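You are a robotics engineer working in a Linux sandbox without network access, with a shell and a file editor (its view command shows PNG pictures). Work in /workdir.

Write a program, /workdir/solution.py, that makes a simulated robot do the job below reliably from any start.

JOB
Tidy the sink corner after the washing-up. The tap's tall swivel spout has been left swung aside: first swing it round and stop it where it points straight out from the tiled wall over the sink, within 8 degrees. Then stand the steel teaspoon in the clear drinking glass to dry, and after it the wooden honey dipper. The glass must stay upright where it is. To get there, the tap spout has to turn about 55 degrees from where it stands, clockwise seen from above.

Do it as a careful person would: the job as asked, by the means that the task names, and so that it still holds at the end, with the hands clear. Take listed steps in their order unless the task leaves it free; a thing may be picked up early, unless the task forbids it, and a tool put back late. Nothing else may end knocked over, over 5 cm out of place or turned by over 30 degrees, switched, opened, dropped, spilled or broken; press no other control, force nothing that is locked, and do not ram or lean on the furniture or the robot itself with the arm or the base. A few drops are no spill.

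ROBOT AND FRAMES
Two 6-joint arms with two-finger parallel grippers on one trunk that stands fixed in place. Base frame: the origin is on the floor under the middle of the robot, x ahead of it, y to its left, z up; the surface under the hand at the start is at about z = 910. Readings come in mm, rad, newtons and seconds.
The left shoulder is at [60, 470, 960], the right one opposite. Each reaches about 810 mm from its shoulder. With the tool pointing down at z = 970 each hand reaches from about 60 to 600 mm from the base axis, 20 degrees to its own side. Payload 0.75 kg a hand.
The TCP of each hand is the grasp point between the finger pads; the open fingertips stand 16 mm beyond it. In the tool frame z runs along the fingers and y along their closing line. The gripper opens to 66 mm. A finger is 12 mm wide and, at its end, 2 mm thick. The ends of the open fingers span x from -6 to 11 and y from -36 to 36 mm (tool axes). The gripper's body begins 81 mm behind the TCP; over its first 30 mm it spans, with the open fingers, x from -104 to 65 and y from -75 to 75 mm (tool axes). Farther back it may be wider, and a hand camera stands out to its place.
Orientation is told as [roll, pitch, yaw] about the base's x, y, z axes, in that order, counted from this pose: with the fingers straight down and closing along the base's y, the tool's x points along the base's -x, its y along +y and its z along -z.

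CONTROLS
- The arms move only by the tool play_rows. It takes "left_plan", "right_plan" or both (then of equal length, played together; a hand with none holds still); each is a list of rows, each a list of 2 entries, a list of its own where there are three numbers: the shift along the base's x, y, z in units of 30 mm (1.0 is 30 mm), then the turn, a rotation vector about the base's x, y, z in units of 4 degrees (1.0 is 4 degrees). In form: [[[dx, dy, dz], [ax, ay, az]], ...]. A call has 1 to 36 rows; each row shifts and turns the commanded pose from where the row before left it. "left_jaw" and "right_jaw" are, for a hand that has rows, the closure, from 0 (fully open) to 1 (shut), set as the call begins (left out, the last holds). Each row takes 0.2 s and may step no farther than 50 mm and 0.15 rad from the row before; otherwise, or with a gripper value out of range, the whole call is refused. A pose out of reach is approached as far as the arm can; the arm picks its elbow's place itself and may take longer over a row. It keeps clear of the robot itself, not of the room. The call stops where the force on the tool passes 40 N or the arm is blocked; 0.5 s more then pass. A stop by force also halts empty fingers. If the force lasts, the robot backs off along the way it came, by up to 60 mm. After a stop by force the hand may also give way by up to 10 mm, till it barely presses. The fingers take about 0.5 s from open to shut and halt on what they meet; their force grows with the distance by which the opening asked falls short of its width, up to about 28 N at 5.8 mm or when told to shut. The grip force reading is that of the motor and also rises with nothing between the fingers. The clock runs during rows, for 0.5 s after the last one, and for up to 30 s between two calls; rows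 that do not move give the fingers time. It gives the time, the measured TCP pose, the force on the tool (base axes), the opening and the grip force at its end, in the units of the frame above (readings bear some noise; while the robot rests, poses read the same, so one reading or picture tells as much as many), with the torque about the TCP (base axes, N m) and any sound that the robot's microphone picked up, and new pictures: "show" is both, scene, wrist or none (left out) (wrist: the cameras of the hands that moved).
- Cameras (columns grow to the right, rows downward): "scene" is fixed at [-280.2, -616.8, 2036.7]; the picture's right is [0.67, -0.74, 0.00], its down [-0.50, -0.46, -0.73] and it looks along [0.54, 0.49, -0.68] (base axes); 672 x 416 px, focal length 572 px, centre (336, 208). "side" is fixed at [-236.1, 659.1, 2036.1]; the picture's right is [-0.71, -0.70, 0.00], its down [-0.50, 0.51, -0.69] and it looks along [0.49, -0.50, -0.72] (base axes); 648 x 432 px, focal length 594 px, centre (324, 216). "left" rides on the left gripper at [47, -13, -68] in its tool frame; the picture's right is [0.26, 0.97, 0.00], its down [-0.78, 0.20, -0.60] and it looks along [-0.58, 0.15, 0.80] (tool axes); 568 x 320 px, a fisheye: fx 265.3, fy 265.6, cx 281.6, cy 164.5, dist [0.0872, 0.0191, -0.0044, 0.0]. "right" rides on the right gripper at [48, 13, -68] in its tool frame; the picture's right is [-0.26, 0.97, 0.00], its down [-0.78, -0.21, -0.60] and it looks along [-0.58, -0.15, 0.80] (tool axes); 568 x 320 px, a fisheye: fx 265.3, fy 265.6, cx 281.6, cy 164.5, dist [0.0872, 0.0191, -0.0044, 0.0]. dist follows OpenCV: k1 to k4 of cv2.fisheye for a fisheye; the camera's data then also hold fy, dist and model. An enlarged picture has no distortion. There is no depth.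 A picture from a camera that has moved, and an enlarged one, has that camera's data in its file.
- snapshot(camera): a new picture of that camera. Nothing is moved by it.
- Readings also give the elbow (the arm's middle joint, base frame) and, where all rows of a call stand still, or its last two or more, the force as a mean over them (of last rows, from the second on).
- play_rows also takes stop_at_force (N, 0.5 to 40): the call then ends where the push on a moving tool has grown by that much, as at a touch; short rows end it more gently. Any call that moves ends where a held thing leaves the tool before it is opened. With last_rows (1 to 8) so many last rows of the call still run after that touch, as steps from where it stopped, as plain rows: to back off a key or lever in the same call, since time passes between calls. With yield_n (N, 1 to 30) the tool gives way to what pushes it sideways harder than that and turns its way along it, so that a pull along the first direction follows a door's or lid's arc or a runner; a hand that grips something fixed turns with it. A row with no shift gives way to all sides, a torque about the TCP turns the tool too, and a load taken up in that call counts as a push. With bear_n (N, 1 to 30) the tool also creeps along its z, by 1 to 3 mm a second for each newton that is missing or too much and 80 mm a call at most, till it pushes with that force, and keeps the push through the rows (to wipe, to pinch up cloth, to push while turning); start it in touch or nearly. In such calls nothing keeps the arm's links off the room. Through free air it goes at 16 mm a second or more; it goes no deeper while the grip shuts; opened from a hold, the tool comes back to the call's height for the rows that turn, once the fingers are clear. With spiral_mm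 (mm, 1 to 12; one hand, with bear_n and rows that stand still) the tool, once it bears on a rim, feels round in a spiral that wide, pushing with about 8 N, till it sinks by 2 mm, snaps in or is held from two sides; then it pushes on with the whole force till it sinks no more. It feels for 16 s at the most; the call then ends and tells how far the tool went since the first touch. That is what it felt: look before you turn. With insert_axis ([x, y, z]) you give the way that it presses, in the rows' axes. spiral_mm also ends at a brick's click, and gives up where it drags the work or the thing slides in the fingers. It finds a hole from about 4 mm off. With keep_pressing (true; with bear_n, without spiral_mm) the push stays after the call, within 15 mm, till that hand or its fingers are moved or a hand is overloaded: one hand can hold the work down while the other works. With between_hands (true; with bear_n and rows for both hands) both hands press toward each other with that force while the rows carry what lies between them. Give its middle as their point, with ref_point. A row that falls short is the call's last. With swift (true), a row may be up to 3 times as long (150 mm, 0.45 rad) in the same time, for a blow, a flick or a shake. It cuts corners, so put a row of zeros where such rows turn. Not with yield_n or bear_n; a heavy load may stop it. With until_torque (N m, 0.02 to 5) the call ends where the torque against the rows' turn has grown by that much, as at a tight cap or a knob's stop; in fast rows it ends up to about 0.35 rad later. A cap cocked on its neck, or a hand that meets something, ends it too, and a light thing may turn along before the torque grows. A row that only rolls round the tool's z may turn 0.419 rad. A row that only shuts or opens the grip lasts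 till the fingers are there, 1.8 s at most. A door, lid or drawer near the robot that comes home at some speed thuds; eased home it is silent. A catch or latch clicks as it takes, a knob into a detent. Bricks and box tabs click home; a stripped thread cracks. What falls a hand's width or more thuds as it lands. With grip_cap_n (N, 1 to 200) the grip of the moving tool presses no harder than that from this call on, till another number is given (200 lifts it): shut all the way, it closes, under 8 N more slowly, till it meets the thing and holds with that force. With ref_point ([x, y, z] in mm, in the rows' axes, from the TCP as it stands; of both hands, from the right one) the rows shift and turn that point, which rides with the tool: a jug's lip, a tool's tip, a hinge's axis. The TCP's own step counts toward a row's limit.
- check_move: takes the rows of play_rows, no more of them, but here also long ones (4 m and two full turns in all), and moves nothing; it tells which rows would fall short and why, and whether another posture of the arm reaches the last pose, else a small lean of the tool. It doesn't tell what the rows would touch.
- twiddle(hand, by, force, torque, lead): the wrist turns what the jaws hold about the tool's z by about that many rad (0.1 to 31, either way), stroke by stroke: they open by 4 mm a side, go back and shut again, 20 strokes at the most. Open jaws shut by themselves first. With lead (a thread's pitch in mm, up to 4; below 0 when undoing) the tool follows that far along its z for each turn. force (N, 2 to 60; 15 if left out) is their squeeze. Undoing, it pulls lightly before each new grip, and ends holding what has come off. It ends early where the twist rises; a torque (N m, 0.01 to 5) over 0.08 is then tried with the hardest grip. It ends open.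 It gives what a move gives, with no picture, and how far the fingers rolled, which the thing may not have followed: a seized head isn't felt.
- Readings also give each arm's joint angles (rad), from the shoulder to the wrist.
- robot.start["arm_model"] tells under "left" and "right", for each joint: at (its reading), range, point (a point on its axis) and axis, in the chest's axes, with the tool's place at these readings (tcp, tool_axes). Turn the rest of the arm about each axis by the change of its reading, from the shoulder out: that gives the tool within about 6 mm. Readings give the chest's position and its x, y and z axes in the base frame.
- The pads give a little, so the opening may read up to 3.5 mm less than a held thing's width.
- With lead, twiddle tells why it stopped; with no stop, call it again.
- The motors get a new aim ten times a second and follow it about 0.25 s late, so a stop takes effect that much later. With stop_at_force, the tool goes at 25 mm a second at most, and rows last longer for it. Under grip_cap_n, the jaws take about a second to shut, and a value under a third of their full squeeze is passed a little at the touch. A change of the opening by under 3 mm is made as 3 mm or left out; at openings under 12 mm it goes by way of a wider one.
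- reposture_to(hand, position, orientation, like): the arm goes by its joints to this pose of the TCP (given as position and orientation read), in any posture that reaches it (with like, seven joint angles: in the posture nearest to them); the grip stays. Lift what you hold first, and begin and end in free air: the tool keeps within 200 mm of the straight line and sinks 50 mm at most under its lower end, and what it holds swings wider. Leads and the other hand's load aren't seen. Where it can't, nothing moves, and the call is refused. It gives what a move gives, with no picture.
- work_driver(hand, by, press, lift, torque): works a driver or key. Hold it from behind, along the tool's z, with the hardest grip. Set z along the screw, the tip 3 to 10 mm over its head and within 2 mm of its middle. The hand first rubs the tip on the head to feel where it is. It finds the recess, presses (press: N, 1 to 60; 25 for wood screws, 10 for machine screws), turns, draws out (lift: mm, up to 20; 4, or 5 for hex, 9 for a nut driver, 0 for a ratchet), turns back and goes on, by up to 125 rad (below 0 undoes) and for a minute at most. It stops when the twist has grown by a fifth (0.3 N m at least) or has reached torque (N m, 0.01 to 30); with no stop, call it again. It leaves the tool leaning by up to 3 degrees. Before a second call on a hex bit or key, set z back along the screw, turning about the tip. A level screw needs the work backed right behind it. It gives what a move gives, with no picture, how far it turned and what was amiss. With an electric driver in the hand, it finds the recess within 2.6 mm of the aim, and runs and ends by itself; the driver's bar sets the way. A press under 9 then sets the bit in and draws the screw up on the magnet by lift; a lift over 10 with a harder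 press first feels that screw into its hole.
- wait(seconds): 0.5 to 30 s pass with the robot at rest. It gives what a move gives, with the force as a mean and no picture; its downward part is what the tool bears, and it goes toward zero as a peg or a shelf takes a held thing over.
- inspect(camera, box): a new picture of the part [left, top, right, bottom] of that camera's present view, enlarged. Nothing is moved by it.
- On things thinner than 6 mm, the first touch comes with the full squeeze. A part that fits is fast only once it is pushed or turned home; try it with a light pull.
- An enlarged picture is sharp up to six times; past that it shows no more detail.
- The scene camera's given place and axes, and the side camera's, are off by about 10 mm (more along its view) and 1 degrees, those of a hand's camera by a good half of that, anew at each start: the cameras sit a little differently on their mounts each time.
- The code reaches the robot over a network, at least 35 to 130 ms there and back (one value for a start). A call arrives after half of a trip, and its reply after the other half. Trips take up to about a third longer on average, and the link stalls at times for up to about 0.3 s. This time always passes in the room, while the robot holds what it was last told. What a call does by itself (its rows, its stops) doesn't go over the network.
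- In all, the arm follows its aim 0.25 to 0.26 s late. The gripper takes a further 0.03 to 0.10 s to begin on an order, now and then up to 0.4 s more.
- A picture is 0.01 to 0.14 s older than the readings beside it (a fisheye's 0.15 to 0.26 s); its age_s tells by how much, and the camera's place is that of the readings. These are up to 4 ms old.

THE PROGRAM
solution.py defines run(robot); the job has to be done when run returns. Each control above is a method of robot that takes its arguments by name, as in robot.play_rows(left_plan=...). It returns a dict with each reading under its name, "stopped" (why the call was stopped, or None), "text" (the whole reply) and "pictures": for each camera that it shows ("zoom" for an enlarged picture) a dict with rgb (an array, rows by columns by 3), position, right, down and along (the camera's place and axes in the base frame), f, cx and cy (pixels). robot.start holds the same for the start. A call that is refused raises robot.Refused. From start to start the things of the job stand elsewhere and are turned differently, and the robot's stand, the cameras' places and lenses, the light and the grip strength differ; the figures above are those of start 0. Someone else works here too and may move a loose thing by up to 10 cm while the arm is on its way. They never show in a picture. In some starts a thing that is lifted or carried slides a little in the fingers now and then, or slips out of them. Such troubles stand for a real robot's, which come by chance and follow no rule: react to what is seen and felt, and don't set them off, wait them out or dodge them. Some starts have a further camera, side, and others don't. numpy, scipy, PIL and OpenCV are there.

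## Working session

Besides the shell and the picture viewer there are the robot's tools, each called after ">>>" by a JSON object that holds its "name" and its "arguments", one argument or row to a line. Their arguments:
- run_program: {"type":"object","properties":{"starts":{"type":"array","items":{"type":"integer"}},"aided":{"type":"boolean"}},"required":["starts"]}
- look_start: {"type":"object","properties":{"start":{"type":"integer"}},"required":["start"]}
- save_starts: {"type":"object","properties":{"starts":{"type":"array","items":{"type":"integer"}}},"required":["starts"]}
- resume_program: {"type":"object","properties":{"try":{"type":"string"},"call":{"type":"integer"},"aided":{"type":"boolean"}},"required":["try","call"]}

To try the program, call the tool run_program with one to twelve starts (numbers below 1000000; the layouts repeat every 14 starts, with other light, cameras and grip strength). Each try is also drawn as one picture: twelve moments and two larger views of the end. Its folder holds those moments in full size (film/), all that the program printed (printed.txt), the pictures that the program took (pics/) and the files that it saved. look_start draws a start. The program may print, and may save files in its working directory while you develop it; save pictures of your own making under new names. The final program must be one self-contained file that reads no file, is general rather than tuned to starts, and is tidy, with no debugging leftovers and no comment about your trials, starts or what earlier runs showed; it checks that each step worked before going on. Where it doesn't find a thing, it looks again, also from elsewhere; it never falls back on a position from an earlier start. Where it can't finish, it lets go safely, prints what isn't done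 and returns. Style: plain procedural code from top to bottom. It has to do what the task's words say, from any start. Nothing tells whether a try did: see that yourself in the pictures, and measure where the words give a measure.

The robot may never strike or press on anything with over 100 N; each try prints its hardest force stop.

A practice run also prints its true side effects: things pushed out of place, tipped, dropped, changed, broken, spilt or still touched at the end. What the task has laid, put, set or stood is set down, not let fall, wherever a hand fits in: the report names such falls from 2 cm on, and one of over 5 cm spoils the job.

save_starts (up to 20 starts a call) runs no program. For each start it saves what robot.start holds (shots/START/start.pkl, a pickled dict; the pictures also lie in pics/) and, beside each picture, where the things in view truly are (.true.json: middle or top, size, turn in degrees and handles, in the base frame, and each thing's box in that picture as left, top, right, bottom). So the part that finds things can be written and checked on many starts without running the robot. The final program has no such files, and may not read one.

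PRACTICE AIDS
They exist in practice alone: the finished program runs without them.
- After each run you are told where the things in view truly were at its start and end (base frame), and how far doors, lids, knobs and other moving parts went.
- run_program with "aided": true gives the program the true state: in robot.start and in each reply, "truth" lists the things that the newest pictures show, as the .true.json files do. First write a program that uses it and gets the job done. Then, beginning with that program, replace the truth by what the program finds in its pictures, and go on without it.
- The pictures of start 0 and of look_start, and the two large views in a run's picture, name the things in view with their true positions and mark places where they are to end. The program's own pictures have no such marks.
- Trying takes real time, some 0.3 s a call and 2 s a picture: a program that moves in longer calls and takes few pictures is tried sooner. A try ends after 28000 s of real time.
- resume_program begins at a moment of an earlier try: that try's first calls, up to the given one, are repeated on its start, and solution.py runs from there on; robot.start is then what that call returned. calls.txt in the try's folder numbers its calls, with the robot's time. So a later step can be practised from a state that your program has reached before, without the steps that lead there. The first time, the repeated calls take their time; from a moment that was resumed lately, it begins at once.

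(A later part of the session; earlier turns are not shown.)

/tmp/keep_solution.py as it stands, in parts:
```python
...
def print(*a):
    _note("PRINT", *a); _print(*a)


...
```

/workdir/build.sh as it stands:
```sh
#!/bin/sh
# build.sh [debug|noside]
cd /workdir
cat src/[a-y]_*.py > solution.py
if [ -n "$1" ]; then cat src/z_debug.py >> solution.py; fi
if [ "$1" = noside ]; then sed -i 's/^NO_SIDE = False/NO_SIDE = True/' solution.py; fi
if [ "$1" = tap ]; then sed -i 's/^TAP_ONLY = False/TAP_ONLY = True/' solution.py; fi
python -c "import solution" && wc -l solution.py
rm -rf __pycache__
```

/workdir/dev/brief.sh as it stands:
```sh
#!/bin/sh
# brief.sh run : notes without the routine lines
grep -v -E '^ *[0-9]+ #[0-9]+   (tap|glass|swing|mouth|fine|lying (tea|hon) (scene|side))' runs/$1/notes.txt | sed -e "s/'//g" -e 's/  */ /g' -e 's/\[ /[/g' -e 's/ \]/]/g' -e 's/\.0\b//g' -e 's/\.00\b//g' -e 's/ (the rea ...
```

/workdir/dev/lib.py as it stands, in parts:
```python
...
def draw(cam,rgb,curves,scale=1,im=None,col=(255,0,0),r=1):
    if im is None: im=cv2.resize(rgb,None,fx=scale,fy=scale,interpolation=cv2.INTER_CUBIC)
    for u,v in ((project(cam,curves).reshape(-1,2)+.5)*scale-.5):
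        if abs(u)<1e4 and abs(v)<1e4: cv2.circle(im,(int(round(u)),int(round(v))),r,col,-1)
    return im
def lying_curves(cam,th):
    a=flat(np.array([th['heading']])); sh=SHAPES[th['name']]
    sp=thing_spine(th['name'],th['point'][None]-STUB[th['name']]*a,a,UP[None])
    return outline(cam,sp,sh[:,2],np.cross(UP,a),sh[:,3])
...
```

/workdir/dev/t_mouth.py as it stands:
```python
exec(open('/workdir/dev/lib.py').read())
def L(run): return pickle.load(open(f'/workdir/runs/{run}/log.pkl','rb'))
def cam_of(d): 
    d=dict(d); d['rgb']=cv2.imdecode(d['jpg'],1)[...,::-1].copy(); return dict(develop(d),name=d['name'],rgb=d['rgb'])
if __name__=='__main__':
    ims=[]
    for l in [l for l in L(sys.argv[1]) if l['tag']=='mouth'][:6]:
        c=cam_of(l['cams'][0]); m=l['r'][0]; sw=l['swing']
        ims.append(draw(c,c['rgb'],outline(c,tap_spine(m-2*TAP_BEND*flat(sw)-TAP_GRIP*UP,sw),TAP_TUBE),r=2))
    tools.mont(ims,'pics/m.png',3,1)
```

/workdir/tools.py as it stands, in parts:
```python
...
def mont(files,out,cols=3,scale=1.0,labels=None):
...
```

>>> {"name": "run_program", "arguments": {
  "starts": [8,9,10,11,3,4],
  "aided": true
}}

```text
start 8: the program ran to its end; ended at 362 s after 407 calls; force stops 0; side effects: none; picture: runs/013_start8/film.png
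truly, at the start (base frame, mm): tap spout middle [733.0, 231.0, 1182.0], turned to 55.0 degrees (shut 0.0, open 60.0); teaspoon middle [294.0, -25.0, 917.0], turned 6.0 degrees; tumbler middle [455.0, -24.0, 956.0], turned 44.0 degrees; honey dipper middle [399.0, -233.0, 922.0], turned 50.0 degrees; mini oven temperature dial middle [411.0, 733.0, 1102.0], turned to 0.0 degrees (shut 0.0, open 270.0); tea towel middle [488.0, -423.0, 913.0], its own corners [[313.0, -321.0, 911.0], [316.0, -326.0, 913.0], [322.0, -324.0, 914.0], [327.0, -324.0, 916.0]], 27% lying open; mini oven timer dial middle [411.0, 733.0, 1004.0], turned to 0.0 degrees (shut 0.0, open 270.0)
truly, at the end (base frame, mm): tap spout middle [700.0, 291.0, 1182.0], turned to 2.6 degrees (shut 0.0, open 60.0); teaspoon middle [465.0, -16.0, 977.0], turned -147.0 degrees; tumbler middle [455.0, -24.0, 956.0], turned 44.0 degrees; honey dipper middle [482.0, -29.0, 991.0], turned 179.0 degrees; mini oven temperature dial middle [411.0, 733.0, 1102.0], turned to 0.0 degrees (shut 0.0, open 270.0); tea towel middle [488.0, -423.0, 913.0], its own corners [[313.0, -321.0, 911.0], [316.0, -326.0, 913.0], [322.0, -324.0, 914.0], [327.0, -324.0, 916.0]], 27% lying open; mini oven timer dial middle [411.0, 733.0, 1004.0], turned to 0.0 degrees (shut 0.0, open 270.0)
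truly, parts that move: tap spout turns from 0 (shut) to 60 (open) degrees: 55 at the start, 2.6 to 55 on the way, 2.6 at the end; mini oven temperature dial turns from 0 (shut) to 270 (open) degrees: 0 at the start, 0 to 0 on the way, 0 at the end; mini oven timer dial turns from 0 (shut) to 270 (open) degrees: 0 at the start, 0 to 0 on the way, 0 at the end; tap lever turns from 0 (shut) to 40 (open) degrees: 0 at the start, 0 to 0 on the way, 0 at the end; washing-up liquid pump slides from 0 (shut) to 13 (open) mm: -0 at the start, -0 to -0 on the way, -0 at the end
Done.

start 9: the program ran to its end; ended at 269 s after 266 calls; force stops 0; side effects: none; picture: runs/013_start9/film.png
truly, at the start (base frame, mm): tap spout middle [733.0, 281.0, 1182.0], turned to 55.0 degrees (shut 0.0, open 60.0); teaspoon middle [312.0, -31.0, 917.0], turned -163.0 degrees; tumbler middle [503.0, -9.0, 956.0], turned -1.0 degrees; honey dipper middle [395.0, -106.0, 922.0], turned -10.0 degrees; tea towel middle [488.0, -373.0, 913.0], its own corners [[313.0, -271.0, 911.0], [316.0, -276.0, 913.0], [322.0, -274.0, 914.0], [327.0, -274.0, 916.0]], 27% lying open; mini oven temperature dial middle [411.0, 784.0, 1102.0], turned to 0.0 degrees (shut 0.0, open 270.0); mini oven timer dial middle [411.0, 784.0, 1004.0], turned to 0.0 degrees (shut 0.0, open 270.0)
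truly, at the end (base frame, mm): tap spout middle [700.0, 345.0, 1182.0], turned to 0.2 degrees (shut 0.0, open 60.0); teaspoon middle [514.0, -18.0, 978.0], turned 177.0 degrees; tumbler middle [502.0, -10.0, 956.0], turned -4.0 degrees; honey dipper middle [521.0, 9.0, 990.0], turned -131.0 degrees; tea towel middle [488.0, -373.0, 913.0], its own corners [[313.0, -271.0, 911.0], [316.0, -276.0, 913.0], [322.0, -274.0, 914.0], [327.0, -274.0, 916.0]], 27% lying open; mini oven temperature dial middle [411.0, 784.0, 1102.0], turned to 0.0 degrees (shut 0.0, open 270.0); mini oven timer dial middle [411.0, 784.0, 1004.0], turned to 0.0 degrees (shut 0.0, open 270.0)
truly, parts that move: tap spout turns from 0 (shut) to 60 (open) degrees: 55 at the start, -6.1 to 55 on the way, 0.2 at the end; mini oven temperature dial turns from 0 (shut) to 270 (open) degrees: 0 at the start, 0 to 0 on the way, 0 at the end; mini oven timer dial turns from 0 (shut) to 270 (open) degrees: 0 at the start, 0 to 0 on the way, 0 at the end; tap lever turns from 0 (shut) to 40 (open) degrees: 0 at the start, 0 to 0 on the way, 0 at the end; washing-up liquid pump slides from 0 (shut) to 13 (open) mm: -0 at the start, -0 to -0 on the way, -0 at the end
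Done.

start 10: the program ran to its end; ended at 421 s after 408 calls; force stops 0; side effects: none; picture: runs/013_start10/film.png
truly, at the start (base frame, mm): tap spout middle [733.0, 281.0, 1182.0], turned to 55.0 degrees (shut 0.0, open 60.0); teaspoon middle [282.0, -126.0, 917.0], turned 4.0 degrees; tumbler middle [484.0, -88.0, 956.0], turned 82.0 degrees; honey dipper middle [452.0, -167.0, 922.0], turned 173.0 degrees; tea towel middle [488.0, -373.0, 913.0], its own corners [[313.0, -271.0, 911.0], [316.0, -276.0, 913.0], [322.0, -274.0, 914.0], [327.0, -274.0, 916.0]], 27% lying open; mini oven temperature dial middle [411.0, 784.0, 1102.0], turned to 0.0 degrees (shut 0.0, open 270.0); mini oven timer dial middle [411.0, 784.0, 1004.0], turned to 0.0 degrees (shut 0.0, open 270.0)
truly, at the end (base frame, mm): tap spout middle [700.0, 344.0, 1182.0], turned to 1.0 degrees (shut 0.0, open 60.0); teaspoon middle [493.0, -79.0, 977.0], turned -143.0 degrees; tumbler middle [484.0, -88.0, 956.0], turned 82.0 degrees; honey dipper middle [506.0, -79.0, 988.0], turned -123.0 degrees; tea towel middle [488.0, -373.0, 913.0], its own corners [[313.0, -271.0, 911.0], [316.0, -276.0, 913.0], [322.0, -274.0, 914.0], [327.0, -274.0, 916.0]], 27% lying open; mini oven temperature dial middle [411.0, 784.0, 1102.0], turned to 0.0 degrees (shut 0.0, open 270.0); mini oven timer dial middle [411.0, 784.0, 1004.0], turned to 0.0 degrees (shut 0.0, open 270.0)
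truly, parts that move: tap spout turns from 0 (shut) to 60 (open) degrees: 55 at the start, 1 to 55 on the way, 1 at the end; mini oven temperature dial turns from 0 (shut) to 270 (open) degrees: 0 at the start, 0 to 0 on the way, 0 at the end; mini oven timer dial turns from 0 (shut) to 270 (open) degrees: 0 at the start, 0 to 0 on the way, 0 at the end; tap lever turns from 0 (shut) to 40 (open) degrees: 0 at the start, 0 to 0 on the way, 0 at the end; washing-up liquid pump slides from 0 (shut) to 13 (open) mm: -0 at the start, -0 to -0 on the way, -0 at the end; sink unit cupboard door turns from 0 (shut) to 94 (open) degrees: 0 at the start, 0 to 0 on the way, 0 at the end
Trying again: the fingers missed the honey dipper
Done.

start 11: the program ran to its end; ended at 294 s after 288 calls; force stops 3, the hardest at 40 N; side effects: none; picture: runs/013_start11/film.png
truly, at the start (base frame, mm): tap spout middle [733.0, 281.0, 1182.0], turned to 55.0 degrees (shut 0.0, open 60.0); teaspoon middle [369.0, -137.0, 917.0], turned -169.0 degrees; tumbler middle [352.0, 31.0, 956.0], turned 19.0 degrees; honey dipper middle [521.0, -162.0, 922.0], turned -134.0 degrees; tea towel middle [488.0, -373.0, 913.0], its own corners [[313.0, -271.0, 911.0], [316.0, -276.0, 913.0], [322.0, -274.0, 914.0], [327.0, -274.0, 916.0]], 27% lying open; mini oven timer dial middle [411.0, 784.0, 1004.0], turned to 0.0 degrees (shut 0.0, open 270.0)
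truly, at the end (base frame, mm): tap spout middle [700.0, 347.0, 1182.0], turned to -1.2 degrees (shut 0.0, open 60.0); teaspoon middle [353.0, 45.0, 978.0], turned -118.0 degrees; tumbler middle [352.0, 31.0, 956.0], turned 19.0 degrees; honey dipper middle [369.0, 21.0, 980.0], turned 132.0 degrees; tea towel middle [488.0, -373.0, 913.0], its own corners [[313.0, -271.0, 911.0], [316.0, -276.0, 913.0], [322.0, -274.0, 914.0], [327.0, -274.0, 916.0]], 27% lying open; mini oven timer dial middle [411.0, 784.0, 1004.0], turned to 0.0 degrees (shut 0.0, open 270.0)
truly, parts that move: tap spout turns from 0 (shut) to 60 (open) degrees: 55 at the start, -1.2 to 55.2 on the way, -1.2 at the end; mini oven timer dial turns from 0 (shut) to 270 (open) degrees: 0 at the start, 0 to 0 on the way, 0 at the end; tap lever turns from 0 (shut) to 40 (open) degrees: 0 at the start, 0 to 0 on the way, 0 at the end; washing-up liquid pump slides from 0 (shut) to 13 (open) mm: -0 at the start, -0 to -0 on the way, -0 at the end; mini oven temperature dial turns from 0 (shut) to 270 (open) degrees: 0 at the start, 0 to 0 on the way, 0 at the end
Trying again: the fingers did not find the counter
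Done.

start 3: the program ran to its end; ended at 351 s after 360 calls; force stops 0; side effects: none; picture: runs/013_start3/film.png
truly, at the start (base frame, mm): tap spout middle [733.0, 281.0, 1182.0], turned to 55.0 degrees (shut 0.0, open 60.0); teaspoon middle [349.0, -45.0, 917.0], turned 60.0 degrees; tumbler middle [537.0, 11.0, 956.0], turned 170.0 degrees; honey dipper middle [469.0, -142.0, 922.0], turned -53.0 degrees; tea towel middle [488.0, -373.0, 913.0], its own corners [[313.0, -271.0, 911.0], [316.0, -276.0, 913.0], [322.0, -274.0, 914.0], [327.0, -274.0, 916.0]], 27% lying open; mini oven temperature dial middle [411.0, 784.0, 1102.0], turned to 0.0 degrees (shut 0.0, open 270.0); mini oven timer dial middle [411.0, 784.0, 1004.0], turned to 0.0 degrees (shut 0.0, open 270.0)
truly, at the end (base frame, mm): tap spout middle [700.0, 346.0, 1182.0], turned to -0.9 degrees (shut 0.0, open 60.0); teaspoon middle [546.0, 2.0, 977.0], turned 149.0 degrees; tumbler middle [535.0, 9.0, 956.0], turned 170.0 degrees; honey dipper middle [522.0, -21.0, 989.0], turned 46.0 degrees; tea towel middle [488.0, -373.0, 913.0], its own corners [[313.0, -271.0, 911.0], [316.0, -276.0, 913.0], [322.0, -274.0, 914.0], [327.0, -274.0, 916.0]], 27% lying open; mini oven temperature dial middle [411.0, 784.0, 1102.0], turned to 0.0 degrees (shut 0.0, open 270.0); mini oven timer dial middle [411.0, 784.0, 1004.0], turned to 0.0 degrees (shut 0.0, open 270.0)
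truly, parts that move: tap spout turns from 0 (shut) to 60 (open) degrees: 55 at the start, -0.9 to 55 on the way, -0.9 at the end; mini oven temperature dial turns from 0 (shut) to 270 (open) degrees: 0 at the start, 0 to 0 on the way, 0 at the end; mini oven timer dial turns from 0 (shut) to 270 (open) degrees: 0 at the start, 0 to 0 on the way, 0 at the end; tap lever turns from 0 (shut) to 40 (open) degrees: 0 at the start, 0 to 0 on the way, 0 at the end; washing-up liquid pump slides from 0 (shut) to 13 (open) mm: -0 at the start, -0 to -0 on the way, -0 at the end
Trying again: the teaspoon is not under the fingers
Done.

start 4: the program ran to its end; ended at 319 s after 303 calls; force stops 0; side effects: none; picture: runs/013_start4/film.png
truly, at the start (base frame, mm): tap spout middle [733.0, 281.0, 1182.0], turned to 55.0 degrees (shut 0.0, open 60.0); teaspoon middle [433.0, -148.0, 917.0], turned 12.0 degrees; tumbler middle [590.0, 12.0, 956.0], turned -42.0 degrees; honey dipper middle [632.0, -191.0, 922.0], turned -22.0 degrees; tea towel middle [488.0, -373.0, 913.0], its own corners [[313.0, -271.0, 911.0], [316.0, -276.0, 913.0], [322.0, -274.0, 914.0], [327.0, -274.0, 916.0]], 27% lying open; mini oven temperature dial middle [411.0, 784.0, 1102.0], turned to 0.0 degrees (shut 0.0, open 270.0); mini oven timer dial middle [411.0, 784.0, 1004.0], turned to 0.0 degrees (shut 0.0, open 270.0)
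truly, at the end (base frame, mm): tap spout middle [700.0, 345.0, 1182.0], turned to -0.1 degrees (shut 0.0, open 60.0); teaspoon middle [597.0, 15.0, 977.0], turned -166.0 degrees; tumbler middle [584.0, 11.0, 956.0], turned -34.0 degrees; honey dipper middle [572.0, -8.0, 980.0], turned 21.0 degrees; tea towel middle [488.0, -373.0, 913.0], its own corners [[313.0, -271.0, 911.0], [316.0, -276.0, 913.0], [322.0, -274.0, 914.0], [327.0, -274.0, 916.0]], 27% lying open; mini oven temperature dial middle [411.0, 784.0, 1102.0], turned to 0.0 degrees (shut 0.0, open 270.0); mini oven timer dial middle [411.0, 784.0, 1004.0], turned to 0.0 degrees (shut 0.0, open 270.0)
truly, parts that move: tap spout turns from 0 (shut) to 60 (open) degrees: 55 at the start, -0.1 to 55 on the way, -0.1 at the end; mini oven temperature dial turns from 0 (shut) to 270 (open) degrees: 0 at the start, 0 to 0 on the way, 0 at the end; mini oven timer dial turns from 0 (shut) to 270 (open) degrees: 0 at the start, 0 to 0 on the way, 0 at the end; tap lever turns from 0 (shut) to 40 (open) degrees: 0 at the start, 0 to 0 on the way, 0 at the end; washing-up liquid pump slides from 0 (shut) to 13 (open) mm: -0 at the start, -0 to -0 on the way, -0 at the end; sink unit cupboard door turns from 0 (shut) to 94 (open) degrees: 0 at the start, 0 to 0 on the way, 0 at the end
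Trying again: the teaspoon is not under the fingers
Done.
```

```bash
cd /workdir; grep -h END runs/013*/notes.txt | cut -c1-50; dev/brief.sh 013_start11 200 | grep -v held | tail -n +4; echo; dev/brief.sh 013_start10 200 | grep -B8 -A9 missed; echo; dev/brief.sh 013_start4 240 | tail -n 32
```

```text
  421 #408 END real 795 cpu 87 rss 408 true [ 9.  
  294 #288 END real 576 cpu 65 rss 298 true [ 1. 1
  351 #360 END real 706 cpu 80 rss 279 true [11. -
  319 #303 END real 639 cpu 65 rss 266 true [13.  
  362 #407 END real 769 cpu 93 rss 365 true [10.  
  269 #266 END real 533 cpu 56 rss 309 true [12. -
 30 #22 led -0.59 facing -0.71
 36 #26 SPOUT -1.29 true -1.20
 36 #36 PLAN teaspoon right cost 0.76 tilt 20 side 1 stub 42 roll 0 lay None
 49 #38 lying tea right err [5.3 2.9] 3 sure 0.59
 55 #44 lying tea right close err [7. 1.3] 4 sure 0.68
 68 #59 touch [0.9 0. -3.7] [1.4, 0.6, 8]
 70 #60 shut 6.80 29.30
 83 #72 SPOT [-4. -6. 0.] pitch 33 short [1.] room [14.2]
 94 #78 sink 12 [1. 1. -2.4] [10.2, 10.5, 7]
 118 #116 sink 5 [-0.2 -0.3 -0.5] [2, 3.5, 6.5]
 126 #131 sink 4 blocked [0.9 0.3 2.5] [6.3, 6.5, 9.4]
 141 #146 STOOD [scene 0.80, side 0.80, left 0.80] [30. 30. 49.] hd -118 mid [2.5 10.7 67.5] true [4. 12. 67.] tilt 54 yaw -118 z [916, 1039]
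 150 #159 PLAN honey dipper right cost 3.39 tilt -10 side 1 stub 24 roll 0 lay None
 162 #162 lying hon right err [1.9 1.4] 3 sure 0.87
 168 #166 STOPPED stopped in row 2 (right hand): the force on the tool passed its limit at 40 N [(right, [20, 11.9, 5.6], array([11.]))]
 169 #168 lying hon right close err [6. 9.4] 2 sure 0.86
 171 #171 lying hon right close err [5.6 7.7] 2 sure 0.79
 179 #179 STOPPED stopped in row 1 (right hand): the force on the tool passed its limit at 40 N [(right, [19.4, 13.8, 7.8], array([10.]))]
 179 #179 PRINT Trying again: the fingers did not find the counter
 188 #194 PLAN honey dipper right cost 3.27 tilt -10 side 1 stub 24 roll 0 lay None
 199 #197 lying hon right err [2.8 2.2] 3 sure 0.87
 205 #201 STOPPED stopped in row 1 (right hand): the force on the tool passed its limit at 40 N [(right, [4.2, 3, 0.4], array([9.]))]
 206 #203 lying hon right close err [3.9 6.9] 3 sure 0.80
 217 #215 touch [-0.8 -0.1 -1.] [-18.6, -13.2, -8]
 219 #216 shut 7.40 29.10
 233 #228 STOOD [] [22. 32. 46.] hd -96 mid [-4.4 9.4 73.8] true [4. 12. 67.] tilt 54 yaw -118 z [916, 1039]
 233 #228 SPOT [12. 8. 0.] pitch -13 short [2.3] room [4.]
 245 #233 sink 12 [-0.9 -0.1 -1.1] [4.6, 3.5, 4.6]
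 258 #253 sink 5 [-0.4 0.4 0.1] [3.8, 4.3, 5.1]
 267 #270 sink 4 blocked [0.1 -0.5 3.4] [4.3, 2.8, 6.5]
 283 #285 STOOD [scene 0.73, side 0.71, left 0.76] [58. 50. 72.] hd 124 mid [12.8 -7.9 68.9] true [17. -10. 70.] tilt 119 yaw 132 z [913, 1046]
 294 #288 PRINT Done.
 294 #288 END real 576 cpu 65 rss 298 true [1. 14. 68.] tilt 55 yaw -118 z [915, 1040] glass [352, 31] | true [17. -10. 70.] tilt 119 yaw 132 z [913, 1046]

 159 #168 STOOD [scene 0.77, side 0.62, left 0.82] [52. 22. 62.] hd -150 mid [14.4 6.8 67.2] true [12. 5. 67.] tilt 54 yaw -149 z [917, 1038]
 171 #183 PLAN honey dipper right cost 7.50 tilt -30.08 side -1 stub 86 roll 0 lay (array([391.2, -135.2, 910.]), np.float64(2.748893571891069))
 189 #186 lying hon right err [-15. 20.3] 2 sure 0.87
 193 #190 lying hon right close err [-27. 10.3] 2 sure 0.71
 196 #193 lying hon right close err [-40.9 10.] 1 sure 0.72
 197 #195 lying hon right close err [-48. 11.1] 1 sure 0.70
 212 #213 touch [0.3 0.4 -4.2] [-1.2, 0.9, 8.8]
 214 #214 shut 21.70 32.60
 214 #214 PRINT Trying again: the fingers missed the honey dipper
 228 #232 PLAN honey dipper right cost 8.14 tilt -30.08 side 1 stub 86 roll 0.20 lay (array([363.1, -168.8, 910.]), np.float64(1.9634954084936207))
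 243 #235 lying hon right err [-7.8 2.7] 1 sure 0.80
 247 #240 lying hon right close err [-0.4 -1.6] 0 sure 0.91
 249 #243 lying hon right close err [1.5 -2.] -0 sure 0.91
 259 #254 touch [0.6 -0. 1.] [-2.6, -0.4, 10.9]
 263 #257 shut 5.70 33.60
 282 #275 touch [0.8 -0.1 -4.7] [-0.5, 2.2, 13.6]
 286 #278 LAID
 292 #293 PLAN honey dipper right cost 0.97 tilt 15 side -1 stub 24 roll 0 lay None

 91 #73 lying tea right err [3.5 13.9] -1 sure 0.65
 96 #79 lying tea right close err [-2.1 11.9] -2 sure 0.70
 108 #94 touch [0.2 0.2 -0.3] [-2.8, -0.4, 15.1]
 110 #95 shut 6.30 33.30
 129 #108 held 6.30 [scene 0.79, side 0.78, left 0.84] sure [47. 45. 48.] d [3.9 3. -6.] stub 46.02 turn 3 tip [8.1 2.4 126.8] mid [4.8 4.1 196.8] true [8. 1. 198.] tilt 92 yaw -31 z [1038, 1179]
 129 #108 SPOT [0. -2. 0.] pitch 12 short [6.5] room [16.2]
 140 #116 sink 12 [-1.6 -0.6 0.8] [13, 17.3, 0.6]
 145 #129 held 6.30 [scene 0.75, side 0.73, left 0.83] sure [40. 50. 60.] d [-0.9 -2. 0.2] stub 50.07 turn 1 tip [-1.4 -1.6 120.8] mid [-4.4 -1.2 190.8] true [0. -3. 189.] tilt 93 yaw -26 z [1028, 1169]
 159 #144 sink 5 [-0.7 -0.1 1.1] [0.8, 1.4, 5.9]
 159 #151 held 6.30 [scene 0.71, side 0.54, left 0.80] sure [40. 41. 60.] d [1.9 0.3 5.] stub 49.47 turn 2 tip [2.4 -4.5 50.7] mid [-1.6 -2. 120.5] true [1. -3. 117.] tilt 94 yaw -17 z [956, 1097]
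 168 #159 sink 4 [-0.7 1. 1.5] [2.2, 2.2, 5.1]
 168 #166 held 6.30 [scene 0.52, side 0.42, left 0.74] sure [44. 58.] d [0.5 2.6 2.6] stub 48.42 turn 1 tip [0.7 -1.5 20.2] mid [-3. 2.4 90.] true [0. 0. 86.] tilt 94 yaw -14 z [926, 1067]
 170 #167 sink 4 [-1.2 0.7 0.2] [0.4, 0.7, 5.2]
 170 #174 held 6.30 [scene 0.46, side 0.40, left 0.72] sure [65.] d [0. -1.6 -1.6] stub 42.90 turn 2 tip [0.8 -6.9 9.4] mid [-3.7 -1.3 79.] true [0. -1. 82.] tilt 94 yaw -15 z [921, 1062]
 185 #182 STOOD [scene 0.72, side 0.80, left 0.77] [58. 26. 64.] hd -163 mid [14.7 1.8 68.8] true [13. 4. 67.] tilt 54 yaw -166 z [916, 1038]
 198 #195 PLAN honey dipper right cost 4.85 tilt 25 side 1 stub 24 roll 0 lay None
 214 #198 lying hon right err [5.2 13.4] 3 sure 0.70
 218 #202 lying hon right close err [3.2 9.7] 1 sure 0.94
 231 #218 touch [-0.2 -0.7 0.9] [-11.1, -8.3, -6.5]
 233 #219 shut 7.30 33.10
 250 #231 held 7.30 [scene 0.72, side 0.75, left 0.81] sure [73. 71. 72.] d [6. 1.2 -6.4] stub 29.94 turn 2 tip [13.6 22.5 129.5] mid [5. 19.7 199.1] true [3. 17. 198.] tilt 101 yaw 24 z [1037, 1179]
 250 #231 STOOD [] [48. 41. 37.] hd -169 mid [9.6 2.7 67.1] true [13. 4. 67.] tilt 54 yaw -166 z [916, 1038]
 250 #231 SPOT [12. -12. 0.] pitch 12 short [0.] room [3.3]
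 261 #237 sink 12 [-0.3 -2.2 0.2] [14.3, 17, 0.9]
 267 #252 held 7.30 [scene 0.72, side 0.71, left 0.82] sure [68. 58. 81.] d [0.3 4.6 1.5] stub 28.80 turn 2 tip [13.8 -12. 112.9] mid [3.7 -13. 182.4] true [2. -19. 181.] tilt 102 yaw 24 z [1020, 1162]
 282 #269 sink 5 [0.1 -0.2 -1.3] [1, 1.5, 4.8]
 282 #276 held 7.30 [scene 0.68, side 0.53, left 0.74] sure [59. 52. 75.] d [3.4 -3. 5.6] stub 26.52 turn 1 tip [15.1 -12.8 37.1] mid [5.4 -15.3 106.6] true [2. -19. 106.] tilt 103 yaw 24 z [945, 1087]
 291 #285 sink 4 blocked [-0.6 0.5 2.] [0.2, -0.8, 7.3]
 291 #292 held 7.30 [scene 0.64, side 0.39, left 0.76] sure [51. 85.] d [-0.7 -0.7 -0.1] stub 27.99 turn 2 tip [14.4 -8.8 11.] mid [3.2 -13.6 80.1] true [0. -17. 80.] tilt 104 yaw 24 z [919, 1061]
 306 #300 STOOD [scene 0.68, side 0.72, left 0.76] [62. 60. 71.] hd 19 mid [-10.3 -18.6 70.2] true [-12. -19. 70.] tilt 119 yaw 21 z [914, 1046]
 319 #303 PRINT Done.
 319 #303 END real 639 cpu 65 rss 266 true [13. 4. 67.] tilt 54 yaw -166 z [916, 1038] glass [584, 11] | true [-12. -19. 70.] tilt 119 yaw 21 z [914, 1046]
```

```bash
cd /workdir; cat > dev/t_ly.py <<'E'
__name__='x'
exec(open('/workdir/dev/t_mouth.py').read())
ims=[];lab=[]
for l in L(sys.argv[1]):
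    if l['tag']=='lying' and int(sys.argv[2])<=l['k']<=int(sys.argv[3]) and l['cams'][0]['name'] in('left','right'):
        c=cam_of(l['cams'][0]); ims.append(draw(c,c['rgb'],lying_curves(c,l['r']),r=2)); lab.append(str(l['k']))
tools.mont(ims,'pics/m.png',4,0.7,lab)
E
python dev/t_ly.py 013_start10 186 243; grep -E "#(285|292|300) " runs/013_start4/notes.txt | grep -o "glass \[.*"; sed -n 290,296p runs/013_start4/calls.txt; cp solution.py /tmp/keep_solution.py; cat > solution.py <<'E'
import numpy as np
from scipy.spatial.transform import Rotation as Rot
def run(robot):
    def tell(tag, r):
        t = robot.snapshot(camera="scene")["truth"]
        print(tag, r["right_position"], r["right_force"], [(x["name"][:3], x["centre"], x.get("tilt")) for x in t if x["name"] in ("tumbler", "honey dipper")])
    r = robot.start; tell("start", r)
    r = robot.play_rows(right_plan=[[[0,0,0],[0,0,0]]]*5, right_jaw=1-34/66, grip_cap_n=200); tell("open", r)
    R = Rot.from_euler("xyz", r["right_orientation"]).as_matrix() @ np.diag([-1.0, 1.0, -1.0])
    d = (-50*R[:,2] + [0,0,35])/30/6
    for k in range(4):
        r = robot.play_rows(right_plan=[[d.tolist(),[0,0,0]]]); tell(k, r)
E
```

```text
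glass [584.0, 11.0]
glass [584.0, 11.0]
290 291.9 s inspect
291 292.0 s inspect
292 292.2 s inspect
293 295.6 s play_rows
294 297.6 s play_rows
295 299.1 s play_rows
296 305.5 s play_rows
```

View /workdir/pics/m.png

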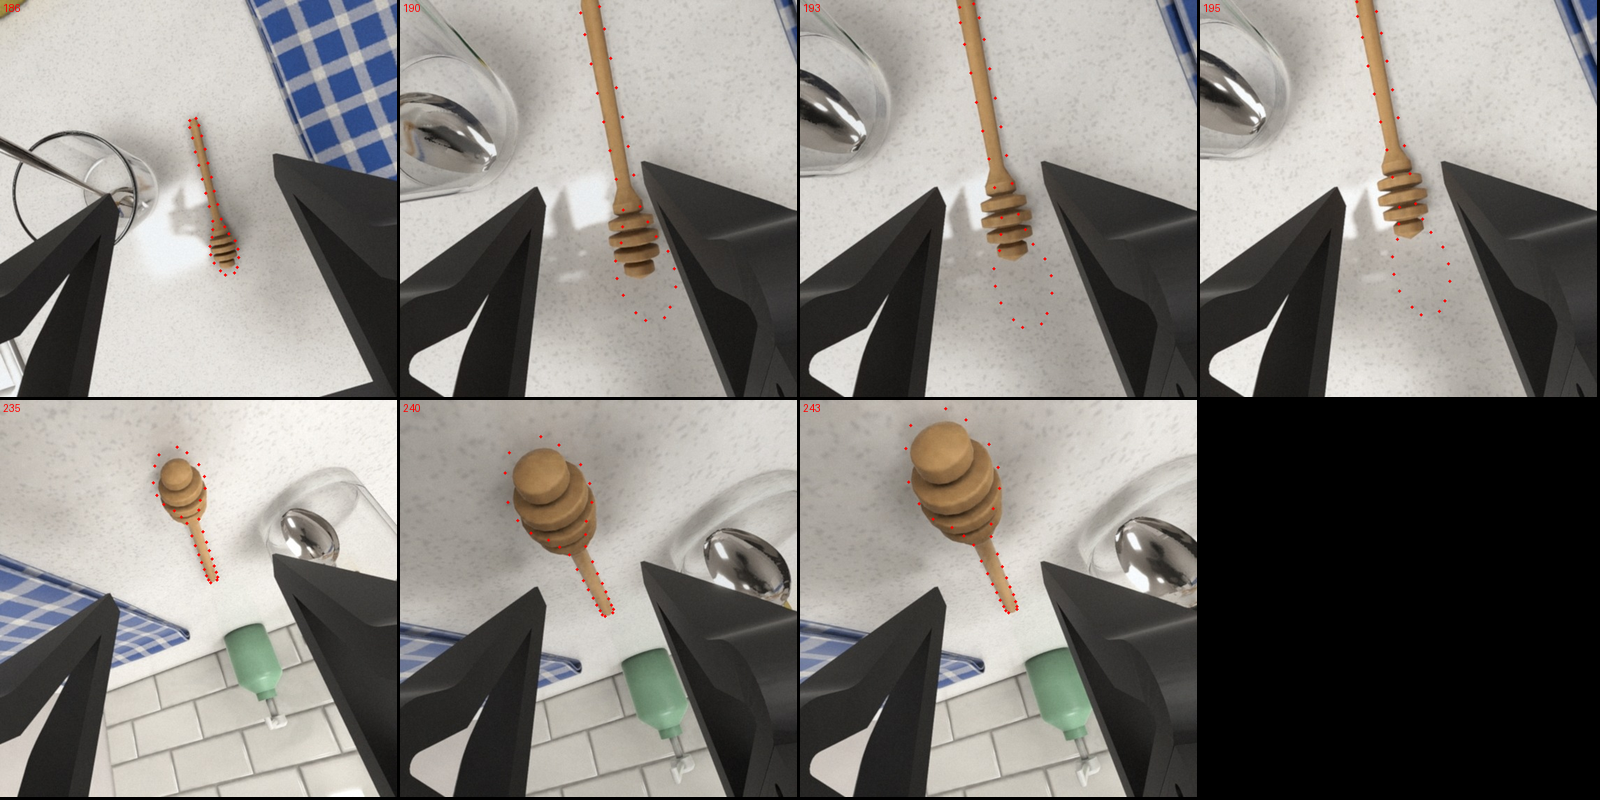

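>>> {"name": "resume_program", "arguments": {
  "try": "013_start4",
  "call": 292,
  "aided": true
}}

```text
start 4: the program ran to its end; ended at 298 s after 11 calls; force stops 0; side effects: none; picture: runs/014_start4/film.png
truly, at the start (base frame, mm): tap spout middle [733.0, 281.0, 1182.0], turned to 55.0 degrees (shut 0.0, open 60.0); teaspoon middle [433.0, -148.0, 917.0], turned 12.0 degrees; tumbler middle [590.0, 12.0, 956.0], turned -42.0 degrees; honey dipper middle [632.0, -191.0, 922.0], turned -22.0 degrees; tea towel middle [488.0, -373.0, 913.0], its own corners [[313.0, -271.0, 911.0], [316.0, -276.0, 913.0], [322.0, -274.0, 914.0], [327.0, -274.0, 916.0]], 27% lying open; mini oven temperature dial middle [411.0, 784.0, 1102.0], turned to 0.0 degrees (shut 0.0, open 270.0); mini oven timer dial middle [411.0, 784.0, 1004.0], turned to 0.0 degrees (shut 0.0, open 270.0)
truly, at the end (base frame, mm): tap spout middle [700.0, 345.0, 1182.0], turned to -0.1 degrees (shut 0.0, open 60.0); teaspoon middle [597.0, 15.0, 977.0], turned -166.0 degrees; tumbler middle [584.0, 11.0, 956.0], turned -34.0 degrees; honey dipper middle [571.0, -6.0, 980.0], turned 20.0 degrees; sponge middle [708.0, -55.0, 926.0]; tap lever middle [778.0, 285.0, 982.0], turned to 0.0 degrees (shut 0.0, open 40.0); washing-up liquid pump middle [753.0, -195.0, 1059.0], slid to -0.0 (shut 0.0, open 13.0); washing-up liquid bottle middle [768.0, -195.0, 968.0], turned -90.0 degrees; tea towel middle [488.0, -373.0, 913.0], its own corners [[313.0, -271.0, 911.0], [316.0, -276.0, 913.0], [322.0, -274.0, 914.0], [327.0, -274.0, 916.0]], 27% lying open
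truly, parts that move: tap spout turns from 0 (shut) to 60 (open) degrees: 55 at the start, -0.1 to 55 on the way, -0.1 at the end; mini oven temperature dial turns from 0 (shut) to 270 (open) degrees: 0 at the start, 0 to 0 on the way, 0 at the end; mini oven timer dial turns from 0 (shut) to 270 (open) degrees: 0 at the start, 0 to 0 on the way, 0 at the end; tap lever turns from 0 (shut) to 40 (open) degrees: 0 at the start, 0 to 0 on the way, 0 at the end; washing-up liquid pump slides from 0 (shut) to 13 (open) mm: -0 at the start, -0 to -0 on the way, -0 at the end; sink unit cupboard door turns from 0 (shut) to 94 (open) degrees: 0 at the start, 0 to 0 on the way, 0 at the end
start [561.0, -7.9, 1034.9] [0.1, -1.5, 7.8] [('tum', [584.0, 11.0, 956.0], 0), ('hon', [584.0, -6.0, 990.0], 104)]
open [561.0, -8.0, 1034.8] [0.1, -0.5, -1.3] [('tum', [584.0, 11.0, 956.0], 0), ('hon', [569.0, -6.0, 980.0], 122)]
0 [557.0, -11.9, 1018.2] [10.5, 9.4, -2.5] [('tum', [584.0, 11.0, 956.0], 0), ('hon', [571.0, -5.0, 980.0], 119)]
1 [550.0, -13.7, 1015.1] [15.6, 14.8, -6.9] [('tum', [584.0, 11.0, 956.0], 0), ('hon', [571.0, -6.0, 980.0], 118)]
2 [542.8, -17.0, 1022.8] [14.7, 14.3, -5.9] [('tum', [584.0, 11.0, 956.0], 0), ('hon', [571.0, -6.0, 980.0], 118)]
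3 [536.1, -21.0, 1032.0] [14.9, 13.8, -4.7] [('tum', [584.0, 11.0, 956.0], 0), ('hon', [571.0, -6.0, 980.0], 118)]
```

```bash
cd /workdir && ./build.sh && wc -l src/*.py solution.py && cat src/a_base.py src/b_const.py
```

```text
1296 solution.py
   103 src/a_base.py
    40 src/b_const.py
   359 src/c_vision.py
    48 src/d_views.py
   233 src/e_plan.py
   129 src/f_move.py
   384 src/g_job.py
   114 src/z_debug.py
  1296 solution.py
  2706 total
import numpy as np
import cv2
from scipy.spatial.distance import cdist
from scipy.spatial.transform import Rotation as Rot

UP, LEVEL = np.array([0.0, 0.0, 1.0]), np.array([1.0, 1.0, 0.0])
DOWN_POSE = np.diag([-1.0, 1.0, -1.0])
ACTIVE = [0, 1, 3, 4, 5, 6]
S = {}


class Trouble(Exception):
    """A step went wrong."""


class Missing(Trouble):
    """A thing is nowhere to be seen."""


def unit(v):
    return np.asarray(v, float) / (np.linalg.norm(v, axis=-1, keepdims=True) + 1e-12)


def flat(angle):
    return np.stack([np.cos(angle), np.sin(angle), np.zeros_like(angle)], -1)


def turn(vector):
    return Rot.from_rotvec(vector).as_matrix()


def wrap(angle):
    return (angle + np.pi) % (2 * np.pi) - np.pi


def tool_axes(heading, lean):
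    """Tool axes with the fingers leaning from straight down toward the heading."""
    return turn(UP * heading) @ turn([0, -lean, 0]) @ DOWN_POSE


def read_arm(start, hand):
    model = start["arm_model"][hand]
    chest, axes = np.array(start["chest position"]), np.array(start["chest axes"]).T
    return {"at": np.array(model["at"])[ACTIVE], "range": np.array(model["range"])[ACTIVE],
            "point": np.array(model["point"])[ACTIVE] @ axes.T + chest,
            "axis": unit(np.array(model["axis"])[ACTIVE] @ axes.T),
            "tcp": axes @ model["tcp"] + chest,
            "tool": Rot.from_matrix(axes @ np.array(model["tool_axes"]).T).as_matrix()}


def forward(hand, q):
    """TCP, tool axes, elbow and wrist for rows of joint angles."""
    arm = S["arm"][hand]
    q = np.atleast_2d(q)
    R, t = np.tile(np.eye(3), (len(q), 1, 1)), np.zeros((len(q), 3))
    points = []
    for k in range(6):
        points.append(R @ arm["point"][k] + t)
        R = R @ turn((q[:, k] - arm["at"][k])[:, None] * arm["axis"][k])
        t = points[k] - R @ arm["point"][k]
    return R @ arm["tcp"] + t, R @ arm["tool"], points[2], points[4]


def inverse(hand, p, R, flip=1):
    """Elbow-up joint angles for rows of poses, and the spare reach in mm."""
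    arm = S["arm"][hand]
    p, R = np.atleast_2d(p), np.reshape(R, (-1, 3, 3))
    shoulder, elbow, wrist = arm["point"][[1, 2, 4]]
    upper, fore = elbow - shoulder, wrist - elbow
    a, b = np.linalg.norm(upper), np.linalg.norm(fore)
    w = p - R[:, :, 2] * np.linalg.norm(arm["tcp"] - wrist) - shoulder
    reach = np.linalg.norm(w, axis=1)
    yaw = np.arctan2(w[:, 1], w[:, 0])
    lift = np.arcsin(w[:, 2] / reach) + np.arccos(np.clip((a * a + reach ** 2 - b * b) / (2 * a * reach), -1, 1))
    bend = np.arccos(np.clip((reach ** 2 - a * a - b * b) / (2 * a * b), -1, 1))
    out = flat(np.arctan2(fore[1], fore[0]))
    lift0, slope0 = np.arctan2(upper[2], upper @ out), np.arctan2(fore[2], fore @ out)
    frame = turn(yaw[:, None] * UP) @ turn((bend - lift)[:, None] * [0, 1.0, 0])
    M = frame.transpose(0, 2, 1) @ R @ np.array([[0, 0, -1.0], [0, 1, 0], [1, 0, 0]])
    pitch = flip * np.arccos(np.clip(M[:, 0, 0], -1, 1))
    roll = np.arctan2(flip * M[:, 1, 0], -flip * M[:, 2, 0])
    spin = np.arctan2(flip * M[:, 0, 1], flip * M[:, 0, 2])
    sign = np.sign([arm["axis"][0, 2], arm["axis"][3] @ fore, arm["axis"][5] @ arm["tool"][:, 2]])
    q = np.stack([sign[0] * yaw, arm["at"][1] + lift0 - lift, arm["at"][2] + bend - lift0 + slope0,
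                  sign[1] * roll, pitch, sign[2] * spin], 1)
    return q, a + b - reach


def pose(hand):
    reading = S["last"]
    return (np.array(reading[hand + "_position"], float),
            Rot.from_euler("xyz", reading[hand + "_orientation"]).as_matrix() @ DOWN_POSE)


def joints(hand):
    return np.array(S["last"][hand + "_joint angles"])[ACTIVE]


def setup(robot):
    S.update(robot=robot, last=robot.start, arm={hand: read_arm(robot.start, hand) for hand in OTHER},
             drift={camera: np.zeros(3) for camera in ("scene", "side") if camera in robot.start["pictures"]},
             facing=0.0, wall=np.inf, tap=None, glass=None, stood=None, posts={}, taken={})
    S["home"] = {hand: pose(hand) for hand in OTHER}

COUNTER = 910.0
SPOON, DIPPER = "teaspoon", "honey dipper"
LENGTH, NECK = 140.0, 94.0
STUB = {SPOON: 42.0, DIPPER: 24.0}
# Along each thing from the end of its handle: distance, height over the counter, half width, half thickness.
SHAPES = {
    SPOON: np.array([(3, 2.3, 3.5, 1), (9, 1.6, 4.2, 1), (18, 1, 4.3, 1), (30, 2.2, 4.2, 1), (42, 4, 3.8, 1),
                     (54, 6, 3.2, 1), (66, 8, 2.6, 1.1), (78, 10.3, 2.1, 1.2), (91, 12, 2, 1.3),
                     (97, 10, 6.5, 2.5), (102, 8.5, 10.8, 4), (109, 7.5, 13.4, 4.8), (116, 7, 14.1, 5),
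                     (124, 7, 13, 4.6), (131, 7.3, 10.3, 3.5), (138, 8, 5, 1.6)]),
    DIPPER: np.array([(s, 3.6 + 0.07 * s, r, r) for s, r in
                      ((3, 3), (9, 4), (18, 4.1), (30, 4.1), (42, 4), (54, 3.9), (66, 3.8), (78, 3.7), (91, 3.6),
                       (98, 5.2), (104.5, 7.3), (111.5, 11), (119, 12), (126.5, 11), (134.5, 7.3), (138.5, 4))])}
# Places round a lying thing where the counter should be bare: along, across, height.
HALO = np.array([(-5, 0, 2), (-9, 0, 2), (-13, 0, 2), (149, 0, 8)] +
                [(s, side * w, z) for side in (-1, 1) for s, w, z in
                 ((10, 15, 1), (40, 15, 3), (70, 15, 7), (85, 18, 9), (105, 25, 7), (128, 25, 7))], float)
PROBES = np.array([(25, 0, 3), (65, 0, 8), (116, 0, 9), (25, -15, 3), (25, 15, 3), (65, -15, 8), (65, 15, 8)], float)
CAP = np.array([(1.2, -2.5, 3), (0.2, -1, 3), (0.2, 1, 3), (1.2, 2.5, 3)])
GLASS_RADIUS, GLASS_HEIGHT, GLASS_FLOOR, GLASS_TAPER = 39.2, 92.0, 5.0, 0.045
TAP_BEND, TAP_TUBE, TAP_FOOT, TAP_SHOULDER, TAP_GRIP, TAP_MOUTH = 95.0, 9.5, 95.0, 248.0, 236.0, 205.0
TAP_TURN, TAP_TO_WALL = np.radians(55), 52.0
WORKTOP = ([190, -430, COUNTER], [830, 230, COUNTER + 90])
ON_EDGE = 4.0
FULL = 30000
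FINGER_END, FINGER_HALF, PICK_WIDTH, LIFT, OVER, HANDY = 16.0, 5.3, 34.0, 65.0, 145.0, 7.0
HAND_CAMERA, BETWEEN_FINGERS = np.array([47.0, 0, -68.0]), np.array([-np.sin(0.47), 0, np.cos(0.47)])
SURE = {SPOON: 0.42, DIPPER: 0.5}
LEAN = {SPOON: 0.26, DIPPER: 0.1}
OTHER = {"left": "right", "right": "left"}


def tap_spine(foot, swing):
    """Centre line of the spout, from its foot on the counter and the heading in which it points."""
    t = np.linspace(0, np.pi, 21)
    out = np.r_[np.zeros(9), TAP_BEND * (1 - np.cos(t)), np.full(4, 2 * TAP_BEND)]
    high = np.r_[np.linspace(TAP_FOOT + 10, TAP_SHOULDER, 10)[:-1], TAP_SHOULDER + TAP_BEND * np.sin(t),
                 np.linspace(TAP_SHOULDER, TAP_MOUTH, 5)[1:]]
    return np.asarray(foot)[..., None, :] + out[:, None] * flat(np.asarray(swing))[..., None, :] + high[:, None] * UP
```

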